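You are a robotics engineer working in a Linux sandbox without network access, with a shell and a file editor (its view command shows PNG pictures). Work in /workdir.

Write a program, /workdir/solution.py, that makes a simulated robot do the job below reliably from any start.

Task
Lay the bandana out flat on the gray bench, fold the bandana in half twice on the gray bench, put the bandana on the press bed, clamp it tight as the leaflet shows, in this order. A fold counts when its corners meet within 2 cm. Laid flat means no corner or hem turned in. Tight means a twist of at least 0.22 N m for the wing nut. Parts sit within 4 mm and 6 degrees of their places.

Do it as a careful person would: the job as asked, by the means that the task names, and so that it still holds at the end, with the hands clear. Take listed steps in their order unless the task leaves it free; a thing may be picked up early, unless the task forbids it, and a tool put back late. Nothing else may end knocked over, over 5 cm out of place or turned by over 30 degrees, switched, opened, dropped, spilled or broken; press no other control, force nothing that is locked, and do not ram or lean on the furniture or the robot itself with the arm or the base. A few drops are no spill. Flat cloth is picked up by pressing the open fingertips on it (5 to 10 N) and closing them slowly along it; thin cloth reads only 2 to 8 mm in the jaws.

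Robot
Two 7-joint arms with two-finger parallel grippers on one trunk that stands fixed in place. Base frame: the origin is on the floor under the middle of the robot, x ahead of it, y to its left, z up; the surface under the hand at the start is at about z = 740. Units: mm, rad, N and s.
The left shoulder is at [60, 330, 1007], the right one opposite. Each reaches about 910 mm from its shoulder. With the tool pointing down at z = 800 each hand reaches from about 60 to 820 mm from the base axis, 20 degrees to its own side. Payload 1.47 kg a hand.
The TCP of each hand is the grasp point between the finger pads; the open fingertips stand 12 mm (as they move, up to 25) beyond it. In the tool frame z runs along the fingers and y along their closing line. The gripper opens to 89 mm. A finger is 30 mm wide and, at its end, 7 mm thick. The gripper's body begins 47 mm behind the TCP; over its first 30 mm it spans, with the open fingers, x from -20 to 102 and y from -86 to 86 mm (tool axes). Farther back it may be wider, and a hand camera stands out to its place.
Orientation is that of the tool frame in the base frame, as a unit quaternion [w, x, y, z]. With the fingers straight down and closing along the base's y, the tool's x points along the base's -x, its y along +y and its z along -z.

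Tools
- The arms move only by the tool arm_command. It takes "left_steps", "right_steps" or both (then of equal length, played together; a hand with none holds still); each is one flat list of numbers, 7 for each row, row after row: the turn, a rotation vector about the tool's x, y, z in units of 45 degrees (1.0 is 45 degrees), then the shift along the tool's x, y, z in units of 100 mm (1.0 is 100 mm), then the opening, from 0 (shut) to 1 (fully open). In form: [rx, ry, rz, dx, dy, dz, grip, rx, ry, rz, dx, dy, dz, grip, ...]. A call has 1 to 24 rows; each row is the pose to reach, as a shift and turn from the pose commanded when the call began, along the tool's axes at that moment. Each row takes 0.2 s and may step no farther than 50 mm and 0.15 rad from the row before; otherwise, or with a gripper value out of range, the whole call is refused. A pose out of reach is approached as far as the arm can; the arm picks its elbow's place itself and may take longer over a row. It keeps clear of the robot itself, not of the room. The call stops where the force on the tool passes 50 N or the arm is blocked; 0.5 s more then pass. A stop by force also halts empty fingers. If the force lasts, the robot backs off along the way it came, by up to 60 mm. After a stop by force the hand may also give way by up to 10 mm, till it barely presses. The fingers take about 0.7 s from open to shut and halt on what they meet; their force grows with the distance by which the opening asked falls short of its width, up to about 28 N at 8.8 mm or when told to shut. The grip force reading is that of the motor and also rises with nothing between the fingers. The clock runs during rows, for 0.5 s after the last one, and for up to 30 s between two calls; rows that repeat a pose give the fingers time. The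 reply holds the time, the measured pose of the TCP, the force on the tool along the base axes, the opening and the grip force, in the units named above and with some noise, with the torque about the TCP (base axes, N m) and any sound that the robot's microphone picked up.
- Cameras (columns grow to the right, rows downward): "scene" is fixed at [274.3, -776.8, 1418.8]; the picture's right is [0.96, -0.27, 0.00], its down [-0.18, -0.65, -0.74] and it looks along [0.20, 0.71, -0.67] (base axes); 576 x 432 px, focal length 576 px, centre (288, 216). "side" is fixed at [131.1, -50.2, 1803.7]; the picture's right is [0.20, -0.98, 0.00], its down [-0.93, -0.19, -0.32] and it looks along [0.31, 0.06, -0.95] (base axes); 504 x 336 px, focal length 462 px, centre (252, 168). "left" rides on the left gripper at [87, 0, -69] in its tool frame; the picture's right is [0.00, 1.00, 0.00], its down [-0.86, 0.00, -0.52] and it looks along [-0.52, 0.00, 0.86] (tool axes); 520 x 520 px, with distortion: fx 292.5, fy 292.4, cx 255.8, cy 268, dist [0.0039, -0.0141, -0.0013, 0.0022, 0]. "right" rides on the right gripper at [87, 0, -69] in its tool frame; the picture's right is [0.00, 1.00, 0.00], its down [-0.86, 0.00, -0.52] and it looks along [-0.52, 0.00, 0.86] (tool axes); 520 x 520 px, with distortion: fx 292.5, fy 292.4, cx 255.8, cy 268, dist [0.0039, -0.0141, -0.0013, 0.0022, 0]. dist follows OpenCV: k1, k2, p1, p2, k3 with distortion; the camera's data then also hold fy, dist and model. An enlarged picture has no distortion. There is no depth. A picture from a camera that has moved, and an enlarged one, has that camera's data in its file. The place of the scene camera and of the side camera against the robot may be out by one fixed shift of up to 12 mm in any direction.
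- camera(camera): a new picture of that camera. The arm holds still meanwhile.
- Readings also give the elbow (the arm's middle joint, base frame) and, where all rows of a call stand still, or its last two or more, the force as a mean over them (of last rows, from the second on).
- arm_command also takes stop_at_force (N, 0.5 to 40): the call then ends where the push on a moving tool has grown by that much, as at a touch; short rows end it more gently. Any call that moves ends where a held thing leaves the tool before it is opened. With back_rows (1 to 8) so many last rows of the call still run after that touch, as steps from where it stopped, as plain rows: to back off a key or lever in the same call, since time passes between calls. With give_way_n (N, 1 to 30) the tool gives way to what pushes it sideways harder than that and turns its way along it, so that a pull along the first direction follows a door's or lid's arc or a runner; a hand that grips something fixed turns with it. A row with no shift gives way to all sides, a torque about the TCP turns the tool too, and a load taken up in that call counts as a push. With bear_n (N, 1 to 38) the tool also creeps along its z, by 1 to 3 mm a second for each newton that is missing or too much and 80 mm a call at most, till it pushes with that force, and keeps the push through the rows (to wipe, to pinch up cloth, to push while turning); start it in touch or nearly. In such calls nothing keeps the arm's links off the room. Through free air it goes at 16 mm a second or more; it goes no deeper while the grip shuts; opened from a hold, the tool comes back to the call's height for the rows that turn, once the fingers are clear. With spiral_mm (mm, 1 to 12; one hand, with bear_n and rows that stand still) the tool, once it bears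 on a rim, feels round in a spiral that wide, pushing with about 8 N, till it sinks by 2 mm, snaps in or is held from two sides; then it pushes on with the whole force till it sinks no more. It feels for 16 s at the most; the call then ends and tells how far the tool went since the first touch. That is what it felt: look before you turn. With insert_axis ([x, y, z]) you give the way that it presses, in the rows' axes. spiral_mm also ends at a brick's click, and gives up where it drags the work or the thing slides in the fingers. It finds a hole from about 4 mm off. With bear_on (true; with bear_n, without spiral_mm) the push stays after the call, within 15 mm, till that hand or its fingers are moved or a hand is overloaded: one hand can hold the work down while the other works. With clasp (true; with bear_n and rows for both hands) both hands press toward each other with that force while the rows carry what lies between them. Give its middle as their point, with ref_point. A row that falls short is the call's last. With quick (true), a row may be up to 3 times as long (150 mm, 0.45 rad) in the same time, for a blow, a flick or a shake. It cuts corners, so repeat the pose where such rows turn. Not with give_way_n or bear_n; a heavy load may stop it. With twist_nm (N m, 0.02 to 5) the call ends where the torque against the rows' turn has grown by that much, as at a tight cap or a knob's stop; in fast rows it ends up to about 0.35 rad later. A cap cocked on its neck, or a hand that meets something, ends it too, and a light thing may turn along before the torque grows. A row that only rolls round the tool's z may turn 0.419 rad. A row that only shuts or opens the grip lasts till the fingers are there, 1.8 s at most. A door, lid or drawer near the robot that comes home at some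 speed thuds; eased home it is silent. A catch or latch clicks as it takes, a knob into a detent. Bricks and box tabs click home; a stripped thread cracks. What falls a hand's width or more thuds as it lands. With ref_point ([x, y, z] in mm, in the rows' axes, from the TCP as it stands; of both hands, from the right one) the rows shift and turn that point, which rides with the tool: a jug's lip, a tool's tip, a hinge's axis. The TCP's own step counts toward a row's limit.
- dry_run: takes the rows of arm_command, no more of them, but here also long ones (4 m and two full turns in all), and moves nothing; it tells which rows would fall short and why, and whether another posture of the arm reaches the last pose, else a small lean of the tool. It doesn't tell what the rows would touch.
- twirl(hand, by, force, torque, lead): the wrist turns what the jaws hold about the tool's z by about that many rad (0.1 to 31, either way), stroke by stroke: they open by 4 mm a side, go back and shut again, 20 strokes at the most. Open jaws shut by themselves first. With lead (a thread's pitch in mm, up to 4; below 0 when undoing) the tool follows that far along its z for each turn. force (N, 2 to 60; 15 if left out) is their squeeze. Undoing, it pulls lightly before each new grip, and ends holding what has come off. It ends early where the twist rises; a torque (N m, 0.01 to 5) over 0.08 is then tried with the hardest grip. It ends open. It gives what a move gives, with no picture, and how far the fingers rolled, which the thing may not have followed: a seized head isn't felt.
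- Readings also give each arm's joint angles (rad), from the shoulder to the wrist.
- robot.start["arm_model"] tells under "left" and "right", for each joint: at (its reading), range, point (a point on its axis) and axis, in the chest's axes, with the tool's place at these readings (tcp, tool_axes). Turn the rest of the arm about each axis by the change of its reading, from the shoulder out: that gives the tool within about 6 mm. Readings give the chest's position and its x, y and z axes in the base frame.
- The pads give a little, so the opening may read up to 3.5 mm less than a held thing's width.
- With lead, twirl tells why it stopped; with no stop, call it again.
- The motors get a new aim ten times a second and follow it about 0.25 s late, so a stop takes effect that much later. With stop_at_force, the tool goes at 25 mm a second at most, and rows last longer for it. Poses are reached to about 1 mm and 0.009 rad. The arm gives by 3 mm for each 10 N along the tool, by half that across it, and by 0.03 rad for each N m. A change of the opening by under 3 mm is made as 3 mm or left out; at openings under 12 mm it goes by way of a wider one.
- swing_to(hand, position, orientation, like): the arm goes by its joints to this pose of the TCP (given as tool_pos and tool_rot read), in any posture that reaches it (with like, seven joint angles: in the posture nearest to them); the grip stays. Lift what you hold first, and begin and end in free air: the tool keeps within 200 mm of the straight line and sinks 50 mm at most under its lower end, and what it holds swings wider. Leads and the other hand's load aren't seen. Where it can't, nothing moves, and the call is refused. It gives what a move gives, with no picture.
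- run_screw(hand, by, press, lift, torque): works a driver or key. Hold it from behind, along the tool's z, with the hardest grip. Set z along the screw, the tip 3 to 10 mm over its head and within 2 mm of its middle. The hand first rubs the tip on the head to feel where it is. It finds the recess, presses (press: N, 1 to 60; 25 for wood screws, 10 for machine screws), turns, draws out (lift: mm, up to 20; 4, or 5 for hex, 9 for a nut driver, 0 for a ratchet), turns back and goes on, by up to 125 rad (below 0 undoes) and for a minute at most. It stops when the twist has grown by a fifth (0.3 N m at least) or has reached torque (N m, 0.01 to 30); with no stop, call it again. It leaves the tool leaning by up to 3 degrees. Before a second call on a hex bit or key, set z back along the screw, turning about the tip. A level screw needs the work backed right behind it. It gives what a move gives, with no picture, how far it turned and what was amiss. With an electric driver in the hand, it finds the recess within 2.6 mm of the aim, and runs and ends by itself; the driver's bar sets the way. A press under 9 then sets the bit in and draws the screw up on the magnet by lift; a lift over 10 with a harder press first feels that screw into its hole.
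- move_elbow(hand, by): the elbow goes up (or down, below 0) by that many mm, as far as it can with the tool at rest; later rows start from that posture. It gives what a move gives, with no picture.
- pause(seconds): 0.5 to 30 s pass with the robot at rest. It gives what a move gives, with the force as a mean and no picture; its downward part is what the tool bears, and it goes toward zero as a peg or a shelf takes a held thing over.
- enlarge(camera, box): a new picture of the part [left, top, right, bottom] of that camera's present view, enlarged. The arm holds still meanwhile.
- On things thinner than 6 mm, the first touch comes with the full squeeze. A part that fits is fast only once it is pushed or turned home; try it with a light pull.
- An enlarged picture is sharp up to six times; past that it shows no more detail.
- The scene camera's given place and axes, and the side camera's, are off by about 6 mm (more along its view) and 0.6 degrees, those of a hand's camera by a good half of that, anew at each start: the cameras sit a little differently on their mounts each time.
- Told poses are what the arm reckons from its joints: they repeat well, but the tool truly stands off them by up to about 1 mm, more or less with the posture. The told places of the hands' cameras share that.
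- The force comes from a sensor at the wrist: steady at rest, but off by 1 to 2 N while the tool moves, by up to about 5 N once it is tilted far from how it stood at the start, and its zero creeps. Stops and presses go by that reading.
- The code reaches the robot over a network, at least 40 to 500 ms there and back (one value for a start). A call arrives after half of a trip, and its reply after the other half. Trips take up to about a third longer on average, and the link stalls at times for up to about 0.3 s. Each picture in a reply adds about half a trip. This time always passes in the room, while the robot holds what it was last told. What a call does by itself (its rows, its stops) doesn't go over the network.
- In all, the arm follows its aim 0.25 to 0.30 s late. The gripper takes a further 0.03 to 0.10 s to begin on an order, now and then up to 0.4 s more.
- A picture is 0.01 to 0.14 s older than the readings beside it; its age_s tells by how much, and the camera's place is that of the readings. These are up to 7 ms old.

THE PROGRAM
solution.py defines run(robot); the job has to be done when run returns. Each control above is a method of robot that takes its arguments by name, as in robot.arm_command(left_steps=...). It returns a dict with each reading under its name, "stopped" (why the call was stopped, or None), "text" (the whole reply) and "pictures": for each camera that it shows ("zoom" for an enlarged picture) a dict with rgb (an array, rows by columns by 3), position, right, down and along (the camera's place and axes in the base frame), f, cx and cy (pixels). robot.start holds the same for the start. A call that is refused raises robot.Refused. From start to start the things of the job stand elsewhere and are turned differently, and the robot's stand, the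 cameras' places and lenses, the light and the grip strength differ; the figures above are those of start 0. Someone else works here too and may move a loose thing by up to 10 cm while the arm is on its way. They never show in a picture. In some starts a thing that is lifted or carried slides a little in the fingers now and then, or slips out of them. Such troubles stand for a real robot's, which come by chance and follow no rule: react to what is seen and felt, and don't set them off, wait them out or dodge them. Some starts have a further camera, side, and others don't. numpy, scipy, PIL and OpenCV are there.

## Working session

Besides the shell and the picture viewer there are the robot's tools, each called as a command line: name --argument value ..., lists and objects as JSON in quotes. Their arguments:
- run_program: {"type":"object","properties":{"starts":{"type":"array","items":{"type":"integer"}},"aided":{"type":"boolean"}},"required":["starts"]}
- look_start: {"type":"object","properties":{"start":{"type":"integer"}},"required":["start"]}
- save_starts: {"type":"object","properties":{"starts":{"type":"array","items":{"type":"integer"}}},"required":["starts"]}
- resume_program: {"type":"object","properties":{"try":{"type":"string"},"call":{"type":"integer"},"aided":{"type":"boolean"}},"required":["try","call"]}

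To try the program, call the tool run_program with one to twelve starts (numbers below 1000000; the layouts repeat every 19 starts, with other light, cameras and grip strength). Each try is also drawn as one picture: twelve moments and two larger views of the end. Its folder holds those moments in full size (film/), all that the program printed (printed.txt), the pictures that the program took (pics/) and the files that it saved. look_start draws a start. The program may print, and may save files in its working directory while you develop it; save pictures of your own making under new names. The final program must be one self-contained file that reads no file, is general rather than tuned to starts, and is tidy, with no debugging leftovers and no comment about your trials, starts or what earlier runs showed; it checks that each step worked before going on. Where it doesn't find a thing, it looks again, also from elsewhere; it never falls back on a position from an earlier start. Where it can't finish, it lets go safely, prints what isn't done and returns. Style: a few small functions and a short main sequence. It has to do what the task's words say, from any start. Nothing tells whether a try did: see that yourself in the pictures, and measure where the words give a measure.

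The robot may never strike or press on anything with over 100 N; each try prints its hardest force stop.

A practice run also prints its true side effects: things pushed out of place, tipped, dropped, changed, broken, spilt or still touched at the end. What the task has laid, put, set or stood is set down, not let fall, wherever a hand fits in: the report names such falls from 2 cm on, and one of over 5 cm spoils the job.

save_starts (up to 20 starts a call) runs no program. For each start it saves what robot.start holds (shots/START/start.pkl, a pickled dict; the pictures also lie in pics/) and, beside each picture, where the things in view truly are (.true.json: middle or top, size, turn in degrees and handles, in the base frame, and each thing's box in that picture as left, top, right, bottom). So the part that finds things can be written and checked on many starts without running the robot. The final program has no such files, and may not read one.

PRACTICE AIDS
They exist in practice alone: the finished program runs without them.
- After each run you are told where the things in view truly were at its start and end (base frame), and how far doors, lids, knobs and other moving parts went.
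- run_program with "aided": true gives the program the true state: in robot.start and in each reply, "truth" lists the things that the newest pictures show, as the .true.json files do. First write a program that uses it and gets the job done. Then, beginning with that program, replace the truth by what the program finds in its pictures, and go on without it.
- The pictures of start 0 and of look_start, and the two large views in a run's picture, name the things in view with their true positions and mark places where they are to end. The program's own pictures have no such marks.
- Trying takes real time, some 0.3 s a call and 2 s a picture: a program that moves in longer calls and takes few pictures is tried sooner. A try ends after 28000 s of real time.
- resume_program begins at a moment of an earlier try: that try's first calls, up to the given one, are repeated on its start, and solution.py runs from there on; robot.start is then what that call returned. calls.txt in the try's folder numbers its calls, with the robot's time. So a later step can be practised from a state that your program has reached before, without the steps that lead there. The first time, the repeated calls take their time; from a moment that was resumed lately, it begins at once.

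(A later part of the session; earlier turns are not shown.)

```bash
cd /workdir && ls && cat src/a_base.py
```

```text
__pycache__
e.py
fake.py
kin.py
lib0.py
mk.sh
mont.py
pics
runs
shots
show.sh
solution.py
src
start0
tr.py
v
import cv2
import numpy as np
from scipy.spatial.transform import Rotation

BENCH = 740.0
TIP = 25.0                      # shut fingertips beyond the TCP
WIDE = 89.0
HANDS = ('left', 'right')
SIDE = {'left': 1, 'right': -1}
UP = np.array([0.0, 0.0, 1.0])
LENS = np.array([87.0, 0.0, -69.0 - TIP])


class Trouble(Exception):
    """A step did not work out."""


# ---------------------------------------------------------------- geometry

def norm(v):
    return float(np.linalg.norm(v))


def unit(v):
    return np.asarray(v, float) / max(norm(v), 1e-9)


def heading(v):
    return float(np.degrees(np.arctan2(v[1], v[0])))


def way(deg):
    return np.array([np.cos(np.radians(deg)), np.sin(np.radians(deg))])


def nearest(angle, ref, period=180):
    return ref + (angle - ref + period / 2) % period - period / 2


def pose(xy, z, yaw, grip, tilt=0.0, roll=0.0):
    """Place of the shut fingertips. Yaw 0 has the camera toward the robot, tilt below 0 raises it."""
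    return np.array([xy[0], xy[1], z, yaw, tilt, roll, grip], float)


def axes(p):
    return Rotation.from_euler('ZYX', [p[3], -p[4], p[5]], degrees=True).as_matrix() @ np.diag([-1.0, 1.0, -1.0])


def but(p, dz=0.0, **values):
    p = np.array(p, float)
    for name, value in values.items():
        p[{'xy': slice(0, 2), 'xyz': slice(0, 3), 'z': 2, 'yaw': 3, 'tilt': 4, 'roll': 5, 'grip': 6}[name]] = value
    p[2] += dz
    return p


def view_pose(xy, height, yaw, grip=WIDE, tilt=-13.0):
    """The pose whose camera stands that high over a point of the bench."""
    p = pose(xy, BENCH + height, yaw, grip, tilt)
    p[:3] -= axes(p) @ LENS
    return p


# ---------------------------------------------------------------- the arms

class Chain:
    """Kinematics of one arm."""

    def __init__(self, model, chest):
        self.at, self.range = np.array(model['at']), np.array(model['range'])
        self.points, self.tcp = np.array(model['point']) + chest, np.array(model['tcp']) + chest
        self.axes = np.array([unit(a) for a in model['axis']])
        self.tool = Rotation.from_matrix(np.array(model['tool_axes']).T).as_matrix()
        self.tcp, self.shoulder = self.tcp + TIP * self.tool[:, 2], self.points[0]

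    def forward(self, q):
        rot, shift, points, axs = np.eye(3), np.zeros(3), [], []
        for axis, point, angle in zip(self.axes, self.points, q - self.at):
            points.append(rot @ point + shift)
            axs.append(rot @ axis)
            step = cv2.Rodrigues(axis * angle)[0]
            shift, rot = shift + rot @ (point - step @ point), rot @ step
        return rot @ self.tcp + shift, rot @ self.tool, np.array(points), np.array(axs)

    def posture(self, p):
        """Joint angles with the elbow up for a pose, or None."""
        goal, weight = axes(p), np.array([1, 1, 0.05, 1, 1, 1, 1])
        q = np.array([np.radians(heading(p[:3] - 250 * goal[:, 2] - self.points[0])) * self.axes[0][2], 0.3, 0, 2, 0, 0.85, 0])
        _, rot, _, axs = self.forward(q)
        q[6] = cv2.Rodrigues(goal @ rot.T)[0].ravel() @ axs[6]
        for _ in range(30):
            pos, rot, points, axs = self.forward(q)
            error = np.r_[(p[:3] - pos) / 300, cv2.Rodrigues(goal @ rot.T)[0].ravel()]
            if norm(error) < 2e-3:
                return q
            jac = np.vstack([np.cross(axs, pos - points).T / 300, axs.T]) * weight
            dq = weight * (jac.T @ np.linalg.solve(jac @ jac.T + 1e-3 * np.eye(6), error))
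            q = q + dq * min(1, 0.5 / abs(dq).max())
            q[6] = nearest(q[6], 0, 2 * np.pi)
            q[:6] = np.clip(q[:6], self.range[:6, 0] + 0.05, self.range[:6, 1] - 0.05)
        return None

    def stretch(self, p):
        """Distance from the shoulder to the wrist."""
        along = axes(p)[:, 2]
        arm = p[:3] - (247 + TIP) * along - self.shoulder
        return norm(arm - 76 * unit(arm - (arm @ along) * along))

    def leaning(self, p):
        """The pose, leant just enough to come within reach."""
        out = heading(p[:3] - self.shoulder) - p[3]
        sign = 1 if self.stretch(p) > 400 else -1
        for lean in range(0, 48, 2):
            leant = p + sign * lean * np.r_[0, 0, 0, 0, way(out), 0]
            if 158 < self.stretch(leant) < 632:
                break
        return leant

    def body(self, p):
        """Balls that cover the arm and the hand, as middles and radii."""
        q = self.posture(p)
        if q is None:
            raise Trouble('a pose is out of reach')
        points, rot = self.forward(q)[2], axes(p)
        links = [(points[3], points[4], 55), (points[4], points[6], 50), (points[6], p[:3] - 110 * rot[:, 2], 55),
                 (p[:3] - 110 * rot[:, 2], p[:3] - 20 * rot[:, 2], 35), (p[:3] - 130 * rot[:, 2], p[:3] + rot @ (LENS + [10, 0, -10]), 30)]
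        return np.array([np.r_[a + (b - a) * k, radius] for a, b, radius in links for k in np.linspace(0, 1, 6)])


class Arms:
    """Moves the hands through poses and keeps their readings."""

    def __init__(self, robot):
        self.robot = robot
        chest = np.array(robot.start['chest position'])
        self.chain = {h: Chain(robot.start['arm_model'][h], chest) for h in HANDS}
        self.at = {h: pose((0, 0), 0, 180 * SIDE[h], WIDE) for h in HANDS}
        self.rot, self.width, self.force, self.torque = {}, {}, {}, {}
        self.take(robot.start)

    def take(self, reply):
        for h in HANDS:
            w, x, y, z = reply[h + '_tool_rot']
            self.rot[h] = Rotation.from_quat([x, y, z, w]).as_matrix()
            yaw, pitch, roll = Rotation.from_matrix(self.rot[h] @ np.diag([-1.0, 1.0, -1.0])).as_euler('ZYX', degrees=True)
            self.at[h] = but(self.at[h], xyz=reply[h + '_tool_pos'] + TIP * self.rot[h][:, 2], yaw=nearest(yaw, self.at[h][3], 360), tilt=-pitch, roll=roll)
            self.width[h] = reply[h + '_width']
            self.force[h], self.torque[h] = np.array(reply[h + '_wrist_force']), np.array(reply[h + '_torque'])
        self.reply = reply
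        return reply

    def row(self, h, p):
        turn = Rotation.from_matrix(self.rot[h].T @ axes(p)).as_rotvec() / (np.pi / 4)
        shift = self.rot[h].T @ (p[:3] - TIP * axes(p)[:, 2] - self.at[h][:3]) + [0, 0, TIP]
        return [*map(float, turn), *map(float, shift / 100), float(np.clip(p[6] / WIDE, 0, 1))]

    def play(self, rows, **options):
        """Runs rows, each a dict of poses by hand; tells whether they all ran."""
        while rows:
            count = next((i for i, row in enumerate(rows[:24]) if any(abs(p[3] - self.at[h][3]) > 165 for h, p in row.items())), 24)
            part, rows = rows[:count], rows[count:]
            steps = {h + '_steps': [v for row in part for v in self.row(h, row[h])] for h in part[0]}
            reply = self.robot.arm_command(**steps, **options)
            for h, p in part[-1].items():
                self.at[h] = p.copy()
            self.take(reply)
            if reply['stopped']:
                return False
            if 'bear_n' not in options and any(norm(self.at[h][:3] - p[:3]) > 25 or abs(self.at[h][3] - p[3]) > 12 for h, p in part[-1].items()):
                raise Trouble('a hand fell short of its goal')
        return True

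    def travel(self, *legs, step=38.0, turn=6.5, **options):
        """Moves along straight legs, each a dict of poses by hand."""
        now, rows = {h: self.at[h] for leg in legs for h in leg}, []
        for leg in legs:
            goal = {**now, **leg}
            count = int(np.ceil(max(1, *(max(norm((goal[h] - p)[:3]) / step, abs(goal[h] - p)[3:6].sum() / turn) for h, p in now.items()))))
            rows += [{h: but(p + (goal[h] - p) * i / count, grip=goal[h][6]) for h, p in now.items()} for i in range(1, count + 1)]
            now = goal
        return self.play([{h: self.chain[h].leaning(p) for h, p in row.items()} for row in rows], **options)

    def go(self, h, *poses, **options):
        return self.travel(*({h: p} for p in poses), **options)

    def swing(self, h, p):
        """Goes by the joints to a pose, in the posture with the elbow up."""
        x, y, z, w = map(float, Rotation.from_matrix(axes(p)).as_quat())
        like = self.chain[h].posture(p)
        if like is None:
            raise Trouble('a pose is out of reach')
        reply = self.robot.swing_to(hand=h, position=list(map(float, p[:3] - TIP * axes(p)[:, 2])), orientation=[w, x, y, z], like=list(map(float, like)))
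        self.at[h] = but(p, grip=self.at[h][6])
        self.take(reply)

    def gap(self, poses):
        """Clearance between the two arms in these poses."""
        a, b = (self.chain[h].body(self.chain[h].leaning(poses.get(h, self.at[h]))) for h in HANDS)
        return (np.linalg.norm(a[:, None, :3] - b[None, :, :3], axis=2) - a[:, None, 3] - b[None, :, 3]).min()

    def yaw_range(self, h, xy):
        middle = heading(np.asarray(xy)[:2] - self.chain[h].points[0][:2]) + 180 * SIDE[h]
        return middle - 160, middle + 160

    def picture(self, h, box=(0, 0, 520, 520)):
        return Picture(self.robot.enlarge(camera=h, box=[int(v) for v in box])['pictures']['zoom'])

    def close_up(self, h, points, margin=6):
        """An enlarged picture that takes in these points."""
        seen = (np.asarray(points) - self.at[h][:3]) @ self.rot[h] - LENS
        pixels = 292 * np.c_[seen[:, 1], seen @ [-0.856, 0, -0.517]] / (seen @ [-0.517, 0, 0.856])[:, None] + [256, 268]
        half = np.clip(np.ptp(pixels, axis=0).max() / 2 + margin, 44, 260)
        middle = np.clip((pixels.min(0) + pixels.max(0)) / 2, half, 520 - half)
        return self.picture(h, np.r_[middle - half, middle + half])


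# ---------------------------------------------------------------- pictures

class Picture:
    """A picture with its camera's place."""

    def __init__(self, data):
        self.rgb, self.place = data['rgb'], np.array(data['position'], float)
        self.rot = np.array([data['right'], data['down'], data['along']], float)
        self.lens = np.array([[data['f'], 0, data['cx'] - 0.5], [0, data['f'], data['cy'] - 0.5], [0, 0, 1]])

    def pixel(self, points):
        seen = (np.asarray(points) - self.place) @ (self.lens @ self.rot).T
        return seen[..., :2] / seen[..., 2:]

    def ray(self, pixel):
        return unit(np.linalg.solve(self.lens @ self.rot, [pixel[0], pixel[1], 1.0]))

    def on_level(self, pixel, z):
        ray = self.ray(pixel)
        return (self.place + ray * (z - self.place[2]) / ray[2])[:2]


class Plan:
    """A picture redrawn to scale on a level plane; columns run along x, rows along y."""

    def __init__(self, picture, middle, half, z=BENCH, scale=1.0):
        self.picture, self.z, self.scale = picture, z, scale
        self.origin = np.asarray(middle, float)[:2] - half
        size = np.int32(np.ones(2) * half * 2 * scale)
        warp = picture.lens @ picture.rot @ np.c_[np.eye(3)[:, :2] / scale, np.r_[self.origin, z] - picture.place]
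        flags = cv2.INTER_CUBIC | cv2.WARP_INVERSE_MAP
        self.rgb = cv2.warpPerspective(picture.rgb, warp, tuple(size), flags=flags).astype(np.float32)
        self.seen = cv2.warpPerspective(np.ones(picture.rgb.shape[:2], np.uint8), warp, tuple(size), flags=cv2.WARP_INVERSE_MAP) > 0
        smooth = cv2.GaussianBlur(self.rgb, (0, 0), 1.0) + 3
        self.warmth, self.light = np.log(smooth[..., 0] / smooth[..., 2]), smooth.mean(axis=2)
        self.grid = self.xy(np.stack(np.meshgrid(np.arange(size[0]), np.arange(size[1])), axis=-1))

    def xy(self, pixels):
        return np.asarray(pixels, float) / self.scale + self.origin

    def index(self, xy):
        cols, rows = np.int32(np.round((np.asarray(xy)[..., :2] - self.origin) * self.scale)).T
        return np.clip(rows, 0, self.seen.shape[0] - 1), np.clip(cols, 0, self.seen.shape[1] - 1)

    def outlines(self, mask):
        found = cv2.findContours(mask.astype(np.uint8), cv2.RETR_EXTERNAL, cv2.CHAIN_APPROX_NONE)[0]
        return sorted((self.xy(c[:, 0]) for c in found), key=area, reverse=True)

    def fill(self, outline):
        return cv2.fillPoly(np.zeros(self.seen.shape, np.uint8), [np.int32(np.round((outline - self.origin) * self.scale))], 1) > 0


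def area(outline):
    return cv2.contourArea(np.float32(outline))


def morph(mask, kind, size):
    return cv2.morphologyEx(mask.astype(np.uint8), kind, cv2.getStructuringElement(cv2.MORPH_ELLIPSE, (size, size))) > 0


def box_of(outline):
    """Middle, length, width and heading of the smallest box round an outline."""
    middle, (a, b), angle = cv2.minAreaRect(np.float32(outline))
    return np.array(middle), max(a, b), min(a, b), angle if a >= b else angle + 90
```

```bash
cd /workdir && cat src/c_cloth.py && cat src/z_debug.py && cat e.py && cat mk.sh show.sh
```

```text
# ---------------------------------------------------------------- seeing the cloth

CLOTH = 305.0


def find_press(arms):
    for spot in ((480, -235), (440, -50), (400, -450)):
        arms.go('right', view_pose(spot, 490, -180))
        plan = Plan(arms.picture('right'), spot, 420, BENCH + 16)
        lit = plan.seen & (plan.light > 0.3 * np.percentile(plan.light[plan.seen], 80))
        for outline in plan.outlines(morph(lit & (plan.warmth < np.median(plan.warmth[lit]) - 0.25), cv2.MORPH_OPEN, 5)):
            middle, length, width, angle = box_of(outline)
            if abs(length - 320) < 25 and abs(width - 230) < 25:
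                return middle, nearest(angle, 0)
    raise Trouble('the press is not to be seen')


def cloth_mask(plan, bare):
    """What is warmer in colour than the bare bench, or glares."""
    warm = (plan.warmth > np.median(plan.warmth[bare]) + 0.075) & (plan.light > 0.55 * np.median(plan.light[bare]))
    glare = plan.rgb[..., 0] > max(250, np.percentile(plan.rgb[..., 0][bare], 98) + 8)
    return morph(plan.seen & (warm | glare), cv2.MORPH_OPEN, 3)


class Yard:
    """The free part of the bench beside the press, where the cloth is worked."""

    def __init__(self, arms, press):
        self.arms, self.press = arms, press
        self.middle = np.array([np.clip(press[0] - 15, 430, 510), press[1] + 310])
        self.taken = None

    def rest(self, h):
        return pose(self.middle + [-40, 310 * SIDE[h]], 960, 270 * SIDE[h], WIDE)

    def look(self):
        """The cloth's outline."""
        arms = self.arms
        arms.travel({'left': view_pose(self.middle, 520, 180), 'right': self.rest('right')})
        plan = Plan(arms.picture('left'), self.middle, 320)
        inner = (abs(plan.grid - self.middle) < 185).all(axis=2) & plan.seen
        mask = cloth_mask(plan, inner & (abs(plan.warmth - np.percentile(plan.warmth[inner], 15)) < 0.05))
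        if self.taken is None:
            outline = max(plan.outlines(mask), key=lambda o: (plan.fill(o) & inner).sum())
            self.taken = morph(morph(mask & ~plan.fill(outline), cv2.MORPH_CLOSE, 15), cv2.MORPH_DILATE, 9)
        outline = max(plan.outlines(mask & ~self.taken), key=lambda o: (plan.fill(o) & inner).sum())
        near = morph(plan.fill(outline), cv2.MORPH_DILATE, 13) & ~self.taken
        plan = Plan(arms.close_up('left', np.c_[outline, np.full(len(outline), BENCH)], 14), self.middle, 320)
        self.plan = plan
        return even(plan.outlines(cloth_mask(plan, inner & plan.seen & ~near & ~self.taken) & near)[0])


def even(outline):
    """An outline smoothed, anticlockwise, with a point every millimetre."""
    if cv2.contourArea(np.float32(outline), True) < 0:
        outline = outline[::-1]
    ring = np.mean([np.roll(outline, k, axis=0) for k in range(-2, 3)], axis=0)
    ring = np.vstack([ring, ring[:1]])
    run = np.r_[0, np.cumsum(np.linalg.norm(np.diff(ring, axis=0), axis=1))]
    return np.stack([np.interp(np.arange(0, run[-1]), run, ring[:, k]) for k in (0, 1)], axis=1)


class Corner:
    """A pointed place of an outline, rated by how much it looks like one of the cloth's own corners."""

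    def __init__(self, outline, i):
        arms = [outline[(i + s * np.arange(len(outline) // 2)) % len(outline)] for s in (1, -1)]
        self.edges = [unit(a[18:26].mean(0) - a[4:10].mean(0)) for a in arms]
        bases = [a[4:26].mean(0) for a in arms]
        self.angle = np.degrees(np.arccos(np.clip(self.edges[0] @ self.edges[1], -1, 1)))
        self.inward = unit(self.edges[0] + self.edges[1])
        self.xy, self.index = outline[i], i
        try:
            tip = bases[0] + self.edges[0] * np.linalg.solve(np.c_[self.edges[0], -self.edges[1]], bases[1] - bases[0])[0]
        except np.linalg.LinAlgError:
            tip = self.xy - 50 * self.inward
        self.blunt = norm(tip - self.xy) * np.sin(np.radians(self.angle / 2))
        self.straight = [straight_length(a) for a in arms]
        self.score = (1.0 - max(0, self.blunt - 2) / 3 - max(0, self.angle - 98) / 20 - max(0, 80 - self.angle) / 90
                      + min(min(self.straight), 80) / 100 + min(max(self.straight), 150) / 300)


def straight_length(points):
    for n in range(15, len(points), 5):
        part = points[4:n] - points[4]
        along = unit(part[-1])
        if abs(part @ [along[1], -along[0]]).max() > 1.5 + 0.025 * n:
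            return n - 5
    return len(points)


def corners_of(outline):
    ahead, back = np.roll(outline, -12, axis=0) - outline, outline - np.roll(outline, 12, axis=0)
    bend = np.degrees(np.arctan2(back[:, 0] * ahead[:, 1] - back[:, 1] * ahead[:, 0], (back * ahead).sum(1)))
    peak = np.max([np.roll(bend, k) for k in range(-12, 13)], axis=0)
    return sorted((Corner(outline, i) for i in np.flatnonzero((bend == peak) & (bend > 42))), key=lambda c: -c.score)


# ---------------------------------------------------------------- handling the cloth

def yaws_along(arms, h, xy, direction):
    """The yaws along a direction that the wrist can take at a place."""
    low, high = arms.yaw_range(h, xy)
    return [y for y in nearest(direction, (low + high) / 2) + np.array([-180, 0, 180]) if low < y < high]


def pinch(arms, goals):
    """Presses open fingertips on the cloth and shuts them along it."""
    arms.travel({h: but(p, z=BENCH + 110) for h, p in goals.items()}, {h: but(p, z=BENCH + 2) for h, p in goals.items()})
    arms.play([{h: but(arms.at[h], grip=p[6] * k) for h, p in goals.items()} for k in (1, 0.75, 0.5, 0.25, 0)], bear_n=6)


def let_go(arms, hands, grip=30.0):
    opened = {h: but(arms.at[h], grip=grip) for h in hands}
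    arms.travel(opened, opened, opened, {h: but(p, z=max(p[2], BENCH + 130)) for h, p in opened.items()})


def shake(arms, poses):
    arms.travel(*({h: but(p, xy=p[:2] + [dx, 0], dz=dz) for h, p in poses.items()} for dx, dz in ((45, 15), (-45, 0), (45, 15), (-45, 0), (0, 0))),
                step=130, turn=15, quick=True)


def drag_out(yard, corner):
    """Hangs the cloth from one corner and lays it out lengthwise."""
    arms, h = yard.arms, 'left'
    xy = corner.xy + 20 * corner.inward
    pinch(arms, {h: pose(xy, 0, min(yaws_along(arms, h, xy, heading(corner.inward)), key=lambda y: abs(y - 225)), 34)})
    start, end = yard.middle + [-150, 150], yard.middle + [130, -140]
    top = pose(start + [25, -25], BENCH + 425, 135, 0)
    arms.go(h, but(arms.at[h], dz=80), top, step=45)
    shake(arms, {h: top})
    arms.go(h, top, but(top, xy=start, dz=-10), pose(start + [45, -45], BENCH + 350, 135, 0), pose(end, BENCH + 8, 135, 0), step=35)
    let_go(arms, [h])


def side_by_side(middle, span, direction, z, turns):
    """Both hands, that far apart on a line, each turned against the line as given."""
    return {h: pose(middle + SIDE[h] * span / 2 * way(direction), z, direction + turns[h], 0) for h in HANDS}


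def grips_for(arms, places, ridges):
    """Poses for pinching two places at once, with the most room between the arms; None if there is too little."""
    options = []
    for order in ((0, 1), (1, 0)):
        if not -25 < nearest(heading(places[order[0]] - places[order[1]]), 90, 360) < 205:
            continue
        choices = [[pose(places[k], BENCH, y, 34) for y in yaws_along(arms, h, places[k], ridges[k])] for h, k in zip(HANDS, order)]
        for left in choices[0]:
            for right in choices[1]:
                grips = {'left': left, 'right': right}
                if all(abs(arms.chain[h].leaning(p)[4:6]).max() < 7 for h, p in grips.items()):
                    outward = (way(right[3]) - way(left[3])) @ unit(left[:2] - right[:2])
                    options.append((min(arms.gap(grips), 60) + 10 * outward, arms.gap(grips), grips))
    options = [o for o in options if o[1] > 20]
    return max(options, key=lambda o: o[0])[2] if options else None


def spread(yard, grips):
    """Pinches two places, pulls the cloth taut between them and lays it down; returns their span."""
    arms = yard.arms
    pinch(arms, grips)
    line = grips['left'][:2] - grips['right'][:2]
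    middle, span, direction = (grips['left'][:2] + grips['right'][:2]) / 2, norm(line), nearest(heading(line), 90, 360)
    first = {h: grips[h][3] - direction for h in HANDS}
    turns = {h: min((90 * SIDE[h] - 90, 270 * SIDE[h] - 90), key=lambda t: abs(t - first[h])) for h in HANDS}
    hang, high = yard.middle - [70, 0], BENCH + 345
    legs = [side_by_side(middle + (hang - middle) * k, span - 10, direction + (90 - direction) * k, BENCH + 60 + (high - BENCH - 60) * k,
                         {h: first[h] + (turns[h] - first[h]) * k for h in HANDS}) for k in (0, 0.33, 0.67, 1)]
    log('gaps', [round(arms.gap(l)) for l in legs], turns)
    arms.travel(*legs)
    arms.travel(side_by_side(hang, 440, 90, high, turns), stop_at_force=1.5)
    span = norm(arms.at['left'][:2] - arms.at['right'][:2]) - 4
    log('span', span)
    arms.picture('left')
    shake(arms, side_by_side(hang, span - 8, 90, high, turns))
    arms.picture('left')
    skew = np.degrees(np.arccos(min(1, 285 / span)))
    end = min(135, np.sqrt(max(0, 200 ** 2 - span ** 2 / 4)))
    drop = min(285, 205 + 0.6 * end)
    arms.travel(*(side_by_side(yard.middle + ahead * way(-skew), span, 90 - skew, BENCH + z, turns) for ahead, z in (
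        (end - drop - 25, drop + 25), (end - drop - 25, drop + 20), (end - drop + 40, drop - 25), (end - 20, 10), (end, 4))), step=30)
    let_go(arms, HANDS)
    return span


def is_flat(outline):
    _, length, width, _ = box_of(outline)
    log('box %.0f %.0f area %.3f' % (length, width, area(outline) / CLOTH ** 2))
    return area(outline) > 0.96 * CLOTH ** 2


def hems_of(outline, corners):
    """Pairs of corners that may be the ends of one hem, the likeliest first."""
    found = []
    for a in corners:
        for b in corners:
            length = norm(b.xy - a.xy)
            if not 0.75 * CLOTH < length < 1.08 * CLOTH:
                continue
            edge = outline[np.arange(a.index, a.index + (b.index - a.index) % len(outline)) % len(outline)]
            along = unit(b.xy - a.xy)
            bulge = np.percentile(abs((edge - a.xy) @ [along[1], -along[0]]), 90)
            square = [max(0, 1 - abs(c.angle - 90) / 25 - max(0, c.blunt - 2) / 4) * min(1, min(c.straight) / 50) for c in (a, b)]
            found.append((max(square) + 0.5 * min(square) - bulge / 20 - abs(length - CLOTH) / 100 + 0.2 * abs(along[1]), a, b))
    return sorted(found, key=lambda f: -f[0])


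def hem_grips(arms, a, b):
    along = unit(b.xy - a.xy)
    inside = np.array([-along[1], along[0]])
    places = [c.xy + (16 * s * along + 20 * inside if c.angle > 70 else 22 * c.inward) for c, s in ((a, 1), (b, -1))]
    return grips_for(arms, places, [heading(along if c.angle > 70 else c.inward) for c in (a, b)])


def lay_flat(yard):
    arms, last = yard.arms, None
    for attempt in range(5):
        outline = yard.look()
        found = corners_of(outline)
        show_cloth(yard, outline, found)
        if is_flat(outline):
            return outline
        hems = hems_of(outline, found)
        log('hems', [(round(s, 2), a.xy, b.xy) for s, a, b in hems[:3]])
        grips = next(filter(None, (hem_grips(arms, a, b) for score, a, b in hems if score > 0.3 and last != 'drag' and last)), None)
        if grips:
            last = 'hem'
        elif last == 'drag':
            a, b = max(((a, b) for a in found for b in found), key=lambda p: norm(p[0].xy - p[1].xy))
            grips, last = grips_for(arms, [c.xy + 20 * c.inward for c in (a, b)], [heading(c.inward) for c in (a, b)]), 'diagonal'
        log('ACT', last if grips else 'drag')
        if grips:
            spread(yard, grips)
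        else:
            drag_out(yard, max(found, key=lambda c: norm(c.xy - outline.mean(0)) + 12 * max(c.score, 0)))
            last = 'drag'
    outline = yard.look(); show_cloth(yard, outline, corners_of(outline)); is_flat(outline)

# ---- debug layer
import time as _t, pickle as _pk, traceback as _tb
np.set_printoptions(precision=1, suppress=True, linewidth=200)
def log(*a):
    with open('log.txt', 'a') as f: print(*a, file=f)
class Spy:
    def __init__(s, r): s.r = r; s.start = r.start; s.Refused = r.Refused; s.n = 0; s.truth = r.start.get('truth') or []; s.t0 = _t.time()
    def __getattr__(s, name):
        def call(**kw):
            try: r = getattr(s.r, name)(**kw)
            except s.r.Refused as e:
                log('REFUSED', name, e); raise
            s.n += 1
            hs = [h for h in HANDS if h + '_steps' in kw or kw.get('hand') == h]
            if r.get('pictures'):
                s.truth = r.get('truth') or []
                p = list(r['pictures'].values())[0]
                ok, jpg = cv2.imencode('.png', p['rgb'])
                _pk.dump(({**p, 'rgb': None}, s.truth, kw, jpg.tobytes() if False else None), open('p%03d.pkl' % s.n, 'wb'))
                cv2.imwrite('p%03d.png' % s.n, p['rgb'][..., ::-1])
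                c = s.thing('bandana')
                log(s.n, 'pic', kw['camera'][0], *([np.int32(c[0]['own_corners']).tolist(), c[0]['lies_open'], c[0]['top_z']] if c and DEBUG_CLOTH else []))
            elif 'clock' in r:
                extra = [l for l in r['text'].split('\n') if not l.startswith(('left_', 'right_', 'chest', 'clock', 'left joints', 'right joints'))]
                opt = {k: v for k, v in kw.items() if k not in ('left_steps', 'right_steps', 'position', 'orientation', 'like', 'hand')}
                log(s.n, name[:5], r['clock'], '%ds' % (_t.time() - s.t0), opt or '', *[f"{h[0]}{r[h+'_tool_pos']} F{r[h+'_wrist_force']} T{r[h+'_torque'][2]} w{r[h+'_width']} q{np.round(r[h+'_joint angles'],1)[[2,6]]}" for h in hs], ' | '.join(extra)[:200])
            return r
        return call
    def thing(s, name): return [t for t in s.truth if t['name'] == name]
DEBUG_CLOTH = True
def dump(name, img): cv2.imwrite(name + '.png', np.clip(img, 0, 255).astype(np.uint8)[..., ::-1])
def show_cloth(yard, outline, found=(), tag='c'):
    plan, spy = yard.plan, yard.arms.robot
    im = np.ascontiguousarray(plan.rgb.clip(0, 255).astype(np.uint8)); px = lambda p: tuple(np.int32(np.round((np.array(p[:2]) - plan.origin) * plan.scale)).tolist())
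    for p in outline[::3]: cv2.circle(im, px(p), 0, (0, 0, 255), -1)
    for c in found:
        cv2.circle(im, px(c.xy), 5, (0, 255, 0), 1); cv2.putText(im, '%.1f' % c.score, px(c.xy - 22 * c.inward - [12, -4]), 0, 0.6, (0, 255, 0), 2)
    t = spy.thing('bandana')
    for k, p in enumerate(t[0]['own_corners'] if t else []):
        q = plan.picture.on_level(plan.picture.pixel(p), plan.z)
        cv2.circle(im, px(q), 3, (255, 0, 0), -1); cv2.putText(im, str(k), px(q + [5, 5]), 0, 0.5, (255, 0, 0), 1)
    dump('%s%03d' % (tag, spy.n), im[70:-70, 70:-70])
    _pk.dump((outline, t), open('%s%03d.pkl' % (tag, spy.n), 'wb'))
def run(robot):
    try: job(Spy(robot))
    except Exception: log(_tb.format_exc()); print('exception, see log')
def job(robot):
    arms = Arms(robot)
    for h in HANDS: arms.swing(h, pose((420, 300 * SIDE[h]), 1050, 180 * SIDE[h], WIDE))
    press, ang = find_press(arms); log('press', press, ang)
    yard = Yard(arms, press)
    lay_flat(yard)
cd /workdir; cat src/*.py ${1:-e.py} > solution.py; python3 -m py_compile solution.py && date
#!/bin/bash
# show.sh cols size pattern [nth-last batch]
cd /workdir; n=$(ls runs | cut -d_ -f1 | sort -u | tail -${4:-1} | head -1)
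python3 mont.py v/a.png $1 $2 $(for d in $(ls -dv runs/${n}_*); do ls -v $d/$3.png; done)
```

run_program --starts '[0,1,2,3,4,5]' --aided true

```text
start 0: the program ran to its end; ended at 74 s after 26 calls; force stops 0; side effects: bandana is still touched; picture: runs/008_start0/film.png
truly, at the start (base frame, mm): bandana middle [508.0, 29.0, 767.0], its own corners [[420.0, 99.0, 741.0], [506.0, 31.0, 741.0], [565.0, -64.0, 741.0], [513.0, 75.0, 779.0]], 17% lying open; gray bench top [618.0, -10.0, 740.0], turned -90.0 degrees; press bed top [433.0, -335.0, 756.0], turned -90.0 degrees; diamond resist plate middle [438.0, 283.0, 770.0], turned -85.0 degrees; pressure puck middle [319.0, 211.0, 757.0], turned -85.0 degrees; clamp bar middle [425.0, 417.0, 762.0], turned -85.0 degrees; stop collar middle [347.0, 345.0, 757.0], turned -85.0 degrees; steel washer middle [528.0, 230.0, 757.0], turned -85.0 degrees; stop collar middle [516.0, 360.0, 757.0], turned -85.0 degrees; steel washer middle [587.0, 236.0, 757.0], turned -85.0 degrees; wing nut middle [244.0, 289.0, 748.0], turned 0.0 degrees; wing nut middle [663.0, 260.0, 748.0], turned 60.0 degrees; press parts board middle [434.0, 317.0, 750.0], turned -85.0 degrees; shibori press middle [433.0, -335.0, 782.0], turned -90.0 degrees; press leaflet middle [770.0, -76.0, 873.0], turned -75.0 degrees
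truly, at the end (base frame, mm): bandana middle [379.0, 35.0, 758.0], its own corners [[212.0, -134.0, 794.0], [288.0, 121.0, 741.0], [591.0, 171.0, 785.0], [290.0, 133.0, 742.0]], 33% lying open; gray bench top [618.0, -10.0, 740.0], turned -90.0 degrees; press bed top [433.0, -335.0, 756.0], turned -90.0 degrees; diamond resist plate middle [438.0, 283.0, 770.0], turned -85.0 degrees; pressure puck middle [319.0, 211.0, 757.0], turned -85.0 degrees; clamp bar middle [425.0, 417.0, 762.0], turned -85.0 degrees; stop collar middle [347.0, 345.0, 757.0], turned -85.0 degrees; steel washer middle [528.0, 230.0, 757.0], turned -85.0 degrees; stop collar middle [516.0, 360.0, 757.0], turned -85.0 degrees; steel washer middle [587.0, 236.0, 757.0], turned -85.0 degrees; wing nut middle [244.0, 289.0, 748.0], turned 0.0 degrees; wing nut middle [663.0, 260.0, 748.0], turned 60.0 degrees; press parts board middle [434.0, 317.0, 750.0], turned -85.0 degrees; press leaflet middle [770.0, -76.0, 873.0], turned -75.0 degrees; shibori press middle [433.0, -335.0, 782.0], turned -90.0 degrees
exception, see log

start 1: the program ran to its end; ended at 155 s after 58 calls; force stops 0; side effects: none; picture: runs/008_start1/film.png
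truly, at the start (base frame, mm): bandana middle [399.0, 95.0, 760.0], its own corners [[308.0, 144.0, 742.0], [394.0, 98.0, 741.0], [501.0, 36.0, 741.0], [353.0, 109.0, 770.0]], 18% lying open; gray bench top [618.0, 90.0, 740.0], turned -90.0 degrees; press bed top [433.0, -235.0, 756.0], turned -90.0 degrees; diamond resist plate middle [433.0, 380.0, 770.0], turned -90.0 degrees; pressure puck middle [308.0, 320.0, 757.0], turned -90.0 degrees; clamp bar middle [433.0, 515.0, 762.0], turned -90.0 degrees; stop collar middle [348.0, 450.0, 757.0], turned -90.0 degrees; steel washer middle [518.0, 320.0, 757.0], turned -90.0 degrees; stop collar middle [518.0, 450.0, 757.0], turned -90.0 degrees; steel washer middle [578.0, 320.0, 757.0], turned -90.0 degrees; wing nut middle [255.0, 393.0, 756.0], turned 98.0 degrees; wing nut middle [672.0, 339.0, 748.0], turned 33.0 degrees; press parts board middle [433.0, 415.0, 750.0], turned -90.0 degrees; shibori press middle [433.0, -235.0, 782.0], turned -90.0 degrees; press leaflet middle [747.0, 51.0, 873.0], turned -89.0 degrees
truly, at the end (base frame, mm): bandana middle [483.0, -28.0, 754.0], its own corners [[517.0, -2.0, 741.0], [611.0, 129.0, 741.0], [479.0, 27.0, 745.0], [364.0, -106.0, 787.0]], 29% lying open; gray bench top [618.0, 90.0, 740.0], turned -90.0 degrees; press bed top [433.0, -235.0, 756.0], turned -90.0 degrees; diamond resist plate middle [433.0, 380.0, 770.0], turned -90.0 degrees; pressure puck middle [308.0, 320.0, 757.0], turned -90.0 degrees; clamp bar middle [433.0, 515.0, 762.0], turned -90.0 degrees; stop collar middle [348.0, 450.0, 757.0], turned -90.0 degrees; steel washer middle [518.0, 320.0, 757.0], turned -90.0 degrees; stop collar middle [518.0, 450.0, 757.0], turned -90.0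 degrees; steel washer middle [578.0, 320.0, 757.0], turned -90.0 degrees; wing nut middle [255.0, 393.0, 756.0], turned 98.0 degrees; wing nut middle [672.0, 339.0, 748.0], turned 33.0 degrees; shibori press middle [433.0, -235.0, 782.0], turned -90.0 degrees

start 2: the program ran to its end; ended at 79 s after 30 calls; force stops 0; side effects: none; picture: runs/008_start2/film.png
truly, at the start (base frame, mm): bandana middle [485.0, 126.0, 765.0], its own corners [[379.0, 160.0, 747.0], [464.0, 137.0, 741.0], [597.0, 83.0, 741.0], [445.0, 159.0, 781.0]], 17% lying open; gray bench top [668.0, 140.0, 740.0], turned -90.0 degrees; press bed top [483.0, -185.0, 756.0], turned -90.0 degrees; diamond resist plate middle [481.0, 426.0, 770.0], turned -92.0 degrees; pressure puck middle [353.0, 371.0, 757.0], turned -92.0 degrees; clamp bar middle [486.0, 560.0, 762.0], turned -92.0 degrees; stop collar middle [399.0, 499.0, 757.0], turned -92.0 degrees; steel washer middle [563.0, 362.0, 757.0], turned -92.0 degrees; stop collar middle [568.0, 492.0, 757.0], turned -92.0 degrees; steel washer middle [623.0, 360.0, 757.0], turned -92.0 degrees; wing nut middle [291.0, 386.0, 748.0], turned 6.0 degrees; wing nut middle [678.0, 574.0, 748.0], turned 21.0 degrees; press parts board middle [482.0, 461.0, 750.0], turned -92.0 degrees; shibori press middle [483.0, -185.0, 782.0], turned -90.0 degrees; press leaflet middle [794.0, 74.0, 873.0], turned -82.0 degrees
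truly, at the end (base frame, mm): bandana middle [545.0, 79.0, 743.0], its own corners [[576.0, -5.0, 745.0], [358.0, 13.0, 741.0], [514.0, 304.0, 741.0], [523.0, 154.0, 743.0]], 67% lying open; gray bench top [668.0, 140.0, 740.0], turned -90.0 degrees; press bed top [483.0, -185.0, 756.0], turned -90.0 degrees; diamond resist plate middle [481.0, 426.0, 770.0], turned -92.0 degrees; pressure puck middle [353.0, 371.0, 757.0], turned -92.0 degrees; clamp bar middle [486.0, 560.0, 762.0], turned -92.0 degrees; stop collar middle [399.0, 499.0, 757.0], turned -92.0 degrees; steel washer middle [563.0, 362.0, 757.0], turned -92.0 degrees; stop collar middle [568.0, 492.0, 757.0], turned -92.0 degrees; steel washer middle [623.0, 360.0, 757.0], turned -92.0 degrees; wing nut middle [291.0, 386.0, 748.0], turned 6.0 degrees; wing nut middle [678.0, 574.0, 748.0], turned 21.0 degrees; shibori press middle [483.0, -185.0, 782.0], turned -90.0 degrees
exception, see log

start 3: the program ran to its end; ended at 163 s after 60 calls; force stops 0; side effects: none; picture: runs/008_start3/film.png
truly, at the start (base frame, mm): bandana middle [487.0, 83.0, 767.0], its own corners [[382.0, 121.0, 741.0], [480.0, 81.0, 741.0], [556.0, 15.0, 741.0], [483.0, 125.0, 792.0]], 16% lying open; gray bench top [668.0, 40.0, 740.0], turned -90.0 degrees; press bed top [483.0, -285.0, 756.0], turned -90.0 degrees; diamond resist plate middle [483.0, 330.0, 770.0], turned -90.0 degrees; pressure puck middle [358.0, 270.0, 757.0], turned -90.0 degrees; clamp bar middle [515.0, 496.0, 757.0], turned 103.0 degrees; stop collar middle [398.0, 400.0, 757.0], turned -90.0 degrees; steel washer middle [568.0, 270.0, 757.0], turned -90.0 degrees; stop collar middle [568.0, 400.0, 757.0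], turned -90.0 degrees; steel washer middle [628.0, 270.0, 757.0], turned -90.0 degrees; wing nut middle [308.0, 307.0, 756.0], turned 86.0 degrees; wing nut middle [765.0, 291.0, 748.0], turned 41.0 degrees; shibori press middle [483.0, -285.0, 782.0], turned -90.0 degrees; press parts board middle [483.0, 365.0, 750.0], turned -90.0 degrees; press leaflet middle [792.0, -1.0, 873.0], turned -82.0 degrees
truly, at the end (base frame, mm): bandana middle [420.0, 6.0, 750.0], its own corners [[225.0, 122.0, 732.0], [418.0, 113.0, 741.0], [618.0, -123.0, 764.0], [472.0, 42.0, 743.0]], 37% lying open; gray bench top [668.0, 40.0, 740.0], turned -90.0 degrees; press bed top [483.0, -285.0, 756.0], turned -90.0 degrees; diamond resist plate middle [483.0, 330.0, 770.0], turned -90.0 degrees; pressure puck middle [358.0, 270.0, 757.0], turned -90.0 degrees; clamp bar middle [515.0, 496.0, 757.0], turned 103.0 degrees; stop collar middle [398.0, 400.0, 757.0], turned -90.0 degrees; steel washer middle [568.0, 270.0, 757.0], turned -90.0 degrees; stop collar middle [568.0, 400.0, 757.0], turned -90.0 degrees; steel washer middle [628.0, 270.0, 757.0], turned -90.0 degrees; wing nut middle [308.0, 307.0, 756.0], turned 86.0 degrees; wing nut middle [765.0, 291.0, 748.0], turned 41.0 degrees; shibori press middle [483.0, -285.0, 782.0], turned -90.0 degrees

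start 4: the program ran to its end; ended at 57 s after 24 calls; force stops 0; side effects: bandana is still touched; picture: runs/008_start4/film.png
truly, at the start (base frame, mm): bandana middle [431.0, 85.0, 762.0], its own corners [[334.0, 126.0, 747.0], [402.0, 83.0, 741.0], [537.0, 70.0, 741.0], [411.0, 100.0, 799.0]], 18% lying open; gray bench top [618.0, 90.0, 740.0], turned -90.0 degrees; press bed top [433.0, -235.0, 756.0], turned -90.0 degrees; diamond resist plate middle [416.0, 398.0, 770.0], turned -89.0 degrees; pressure puck middle [293.0, 335.0, 757.0], turned -89.0 degrees; clamp bar middle [359.0, 525.0, 762.0], turned 91.0 degrees; stop collar middle [329.0, 466.0, 757.0], turned -89.0 degrees; steel washer middle [503.0, 340.0, 757.0], turned -89.0 degrees; stop collar middle [499.0, 470.0, 757.0], turned -89.0 degrees; steel washer middle [563.0, 342.0, 757.0], turned -89.0 degrees; wing nut middle [266.0, 464.0, 758.0], turned -89.0 degrees; wing nut middle [647.0, 272.0, 748.0], turned 115.0 degrees; shibori press middle [433.0, -235.0, 782.0], turned -90.0 degrees; press parts board middle [415.0, 433.0, 750.0], turned -89.0 degrees; press leaflet middle [782.0, -29.0, 873.0], turned -96.0 degrees
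truly, at the end (base frame, mm): bandana middle [274.0, 241.0, 928.0], its own corners [[164.0, 109.0, 991.0], [266.0, 221.0, 786.0], [443.0, 399.0, 969.0], [269.0, 270.0, 802.0]], 15% lying open; gray bench top [618.0, 90.0, 740.0], turned -90.0 degrees; press bed top [433.0, -235.0, 756.0], turned -90.0 degrees; diamond resist plate middle [416.0, 398.0, 770.0], turned -89.0 degrees; pressure puck middle [293.0, 335.0, 757.0], turned -89.0 degrees; clamp bar middle [359.0, 525.0, 762.0], turned 91.0 degrees; stop collar middle [329.0, 466.0, 757.0], turned -89.0 degrees; steel washer middle [503.0, 340.0, 757.0], turned -89.0 degrees; stop collar middle [499.0, 470.0, 757.0], turned -89.0 degrees; steel washer middle [563.0, 342.0, 757.0], turned -89.0 degrees; wing nut middle [266.0, 464.0, 758.0], turned -89.0 degrees; wing nut middle [647.0, 272.0, 748.0], turned 115.0 degrees; press parts board middle [415.0, 433.0, 750.0], turned -89.0 degrees
exception, see log

start 5: the program ran to its end; ended at 164 s after 61 calls; force stops 3, the hardest at 50 N; side effects: none; picture: runs/008_start5/film.png
truly, at the start (base frame, mm): bandana middle [513.0, 151.0, 763.0], its own corners [[399.0, 208.0, 751.0], [509.0, 167.0, 741.0], [604.0, 75.0, 741.0], [489.0, 162.0, 788.0]], 19% lying open; gray bench top [618.0, 140.0, 740.0], turned -90.0 degrees; press bed top [433.0, -185.0, 756.0], turned -90.0 degrees; diamond resist plate middle [439.0, 441.0, 770.0], turned -88.0 degrees; pressure puck middle [316.0, 377.0, 757.0], turned -88.0 degrees; clamp bar middle [434.0, 576.0, 762.0], turned -88.0 degrees; stop collar middle [351.0, 508.0, 757.0], turned -88.0 degrees; steel washer middle [526.0, 384.0, 757.0], turned -88.0 degrees; stop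 collar middle [521.0, 514.0, 757.0], turned -88.0 degrees; steel washer middle [586.0, 386.0, 757.0], turned -88.0 degrees; wing nut middle [245.0, 367.0, 748.0], turned 103.0 degrees; wing nut middle [635.0, 418.0, 750.0], turned -99.0 degrees; press parts board middle [437.0, 476.0, 750.0], turned -88.0 degrees; shibori press middle [433.0, -185.0, 782.0], turned -90.0 degrees; press leaflet middle [768.0, 194.0, 873.0], turned -86.0 degrees
truly, at the end (base frame, mm): bandana middle [428.0, 82.0, 745.0], its own corners [[609.0, 229.0, 761.0], [333.0, 224.0, 741.0], [266.0, -62.0, 745.0], [328.0, 91.0, 757.0]], 55% lying open; gray bench top [618.0, 140.0, 740.0], turned -90.0 degrees; press bed top [433.0, -185.0, 756.0], turned -90.0 degrees; diamond resist plate middle [439.0, 441.0, 770.0], turned -88.0 degrees; pressure puck middle [316.0, 377.0, 757.0], turned -88.0 degrees; clamp bar middle [434.0, 576.0, 762.0], turned -88.0 degrees; stop collar middle [351.0, 508.0, 757.0], turned -88.0 degrees; steel washer middle [526.0, 384.0, 757.0], turned -88.0 degrees; stop collar middle [521.0, 514.0, 757.0], turned -88.0 degrees; steel washer middle [586.0, 386.0, 757.0], turned -88.0 degrees; wing nut middle [245.0, 367.0, 748.0], turned 103.0 degrees; wing nut middle [635.0, 418.0, 750.0], turned -99.0 degrees; shibori press middle [433.0, -185.0, 782.0], turned -90.0 degrees
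```

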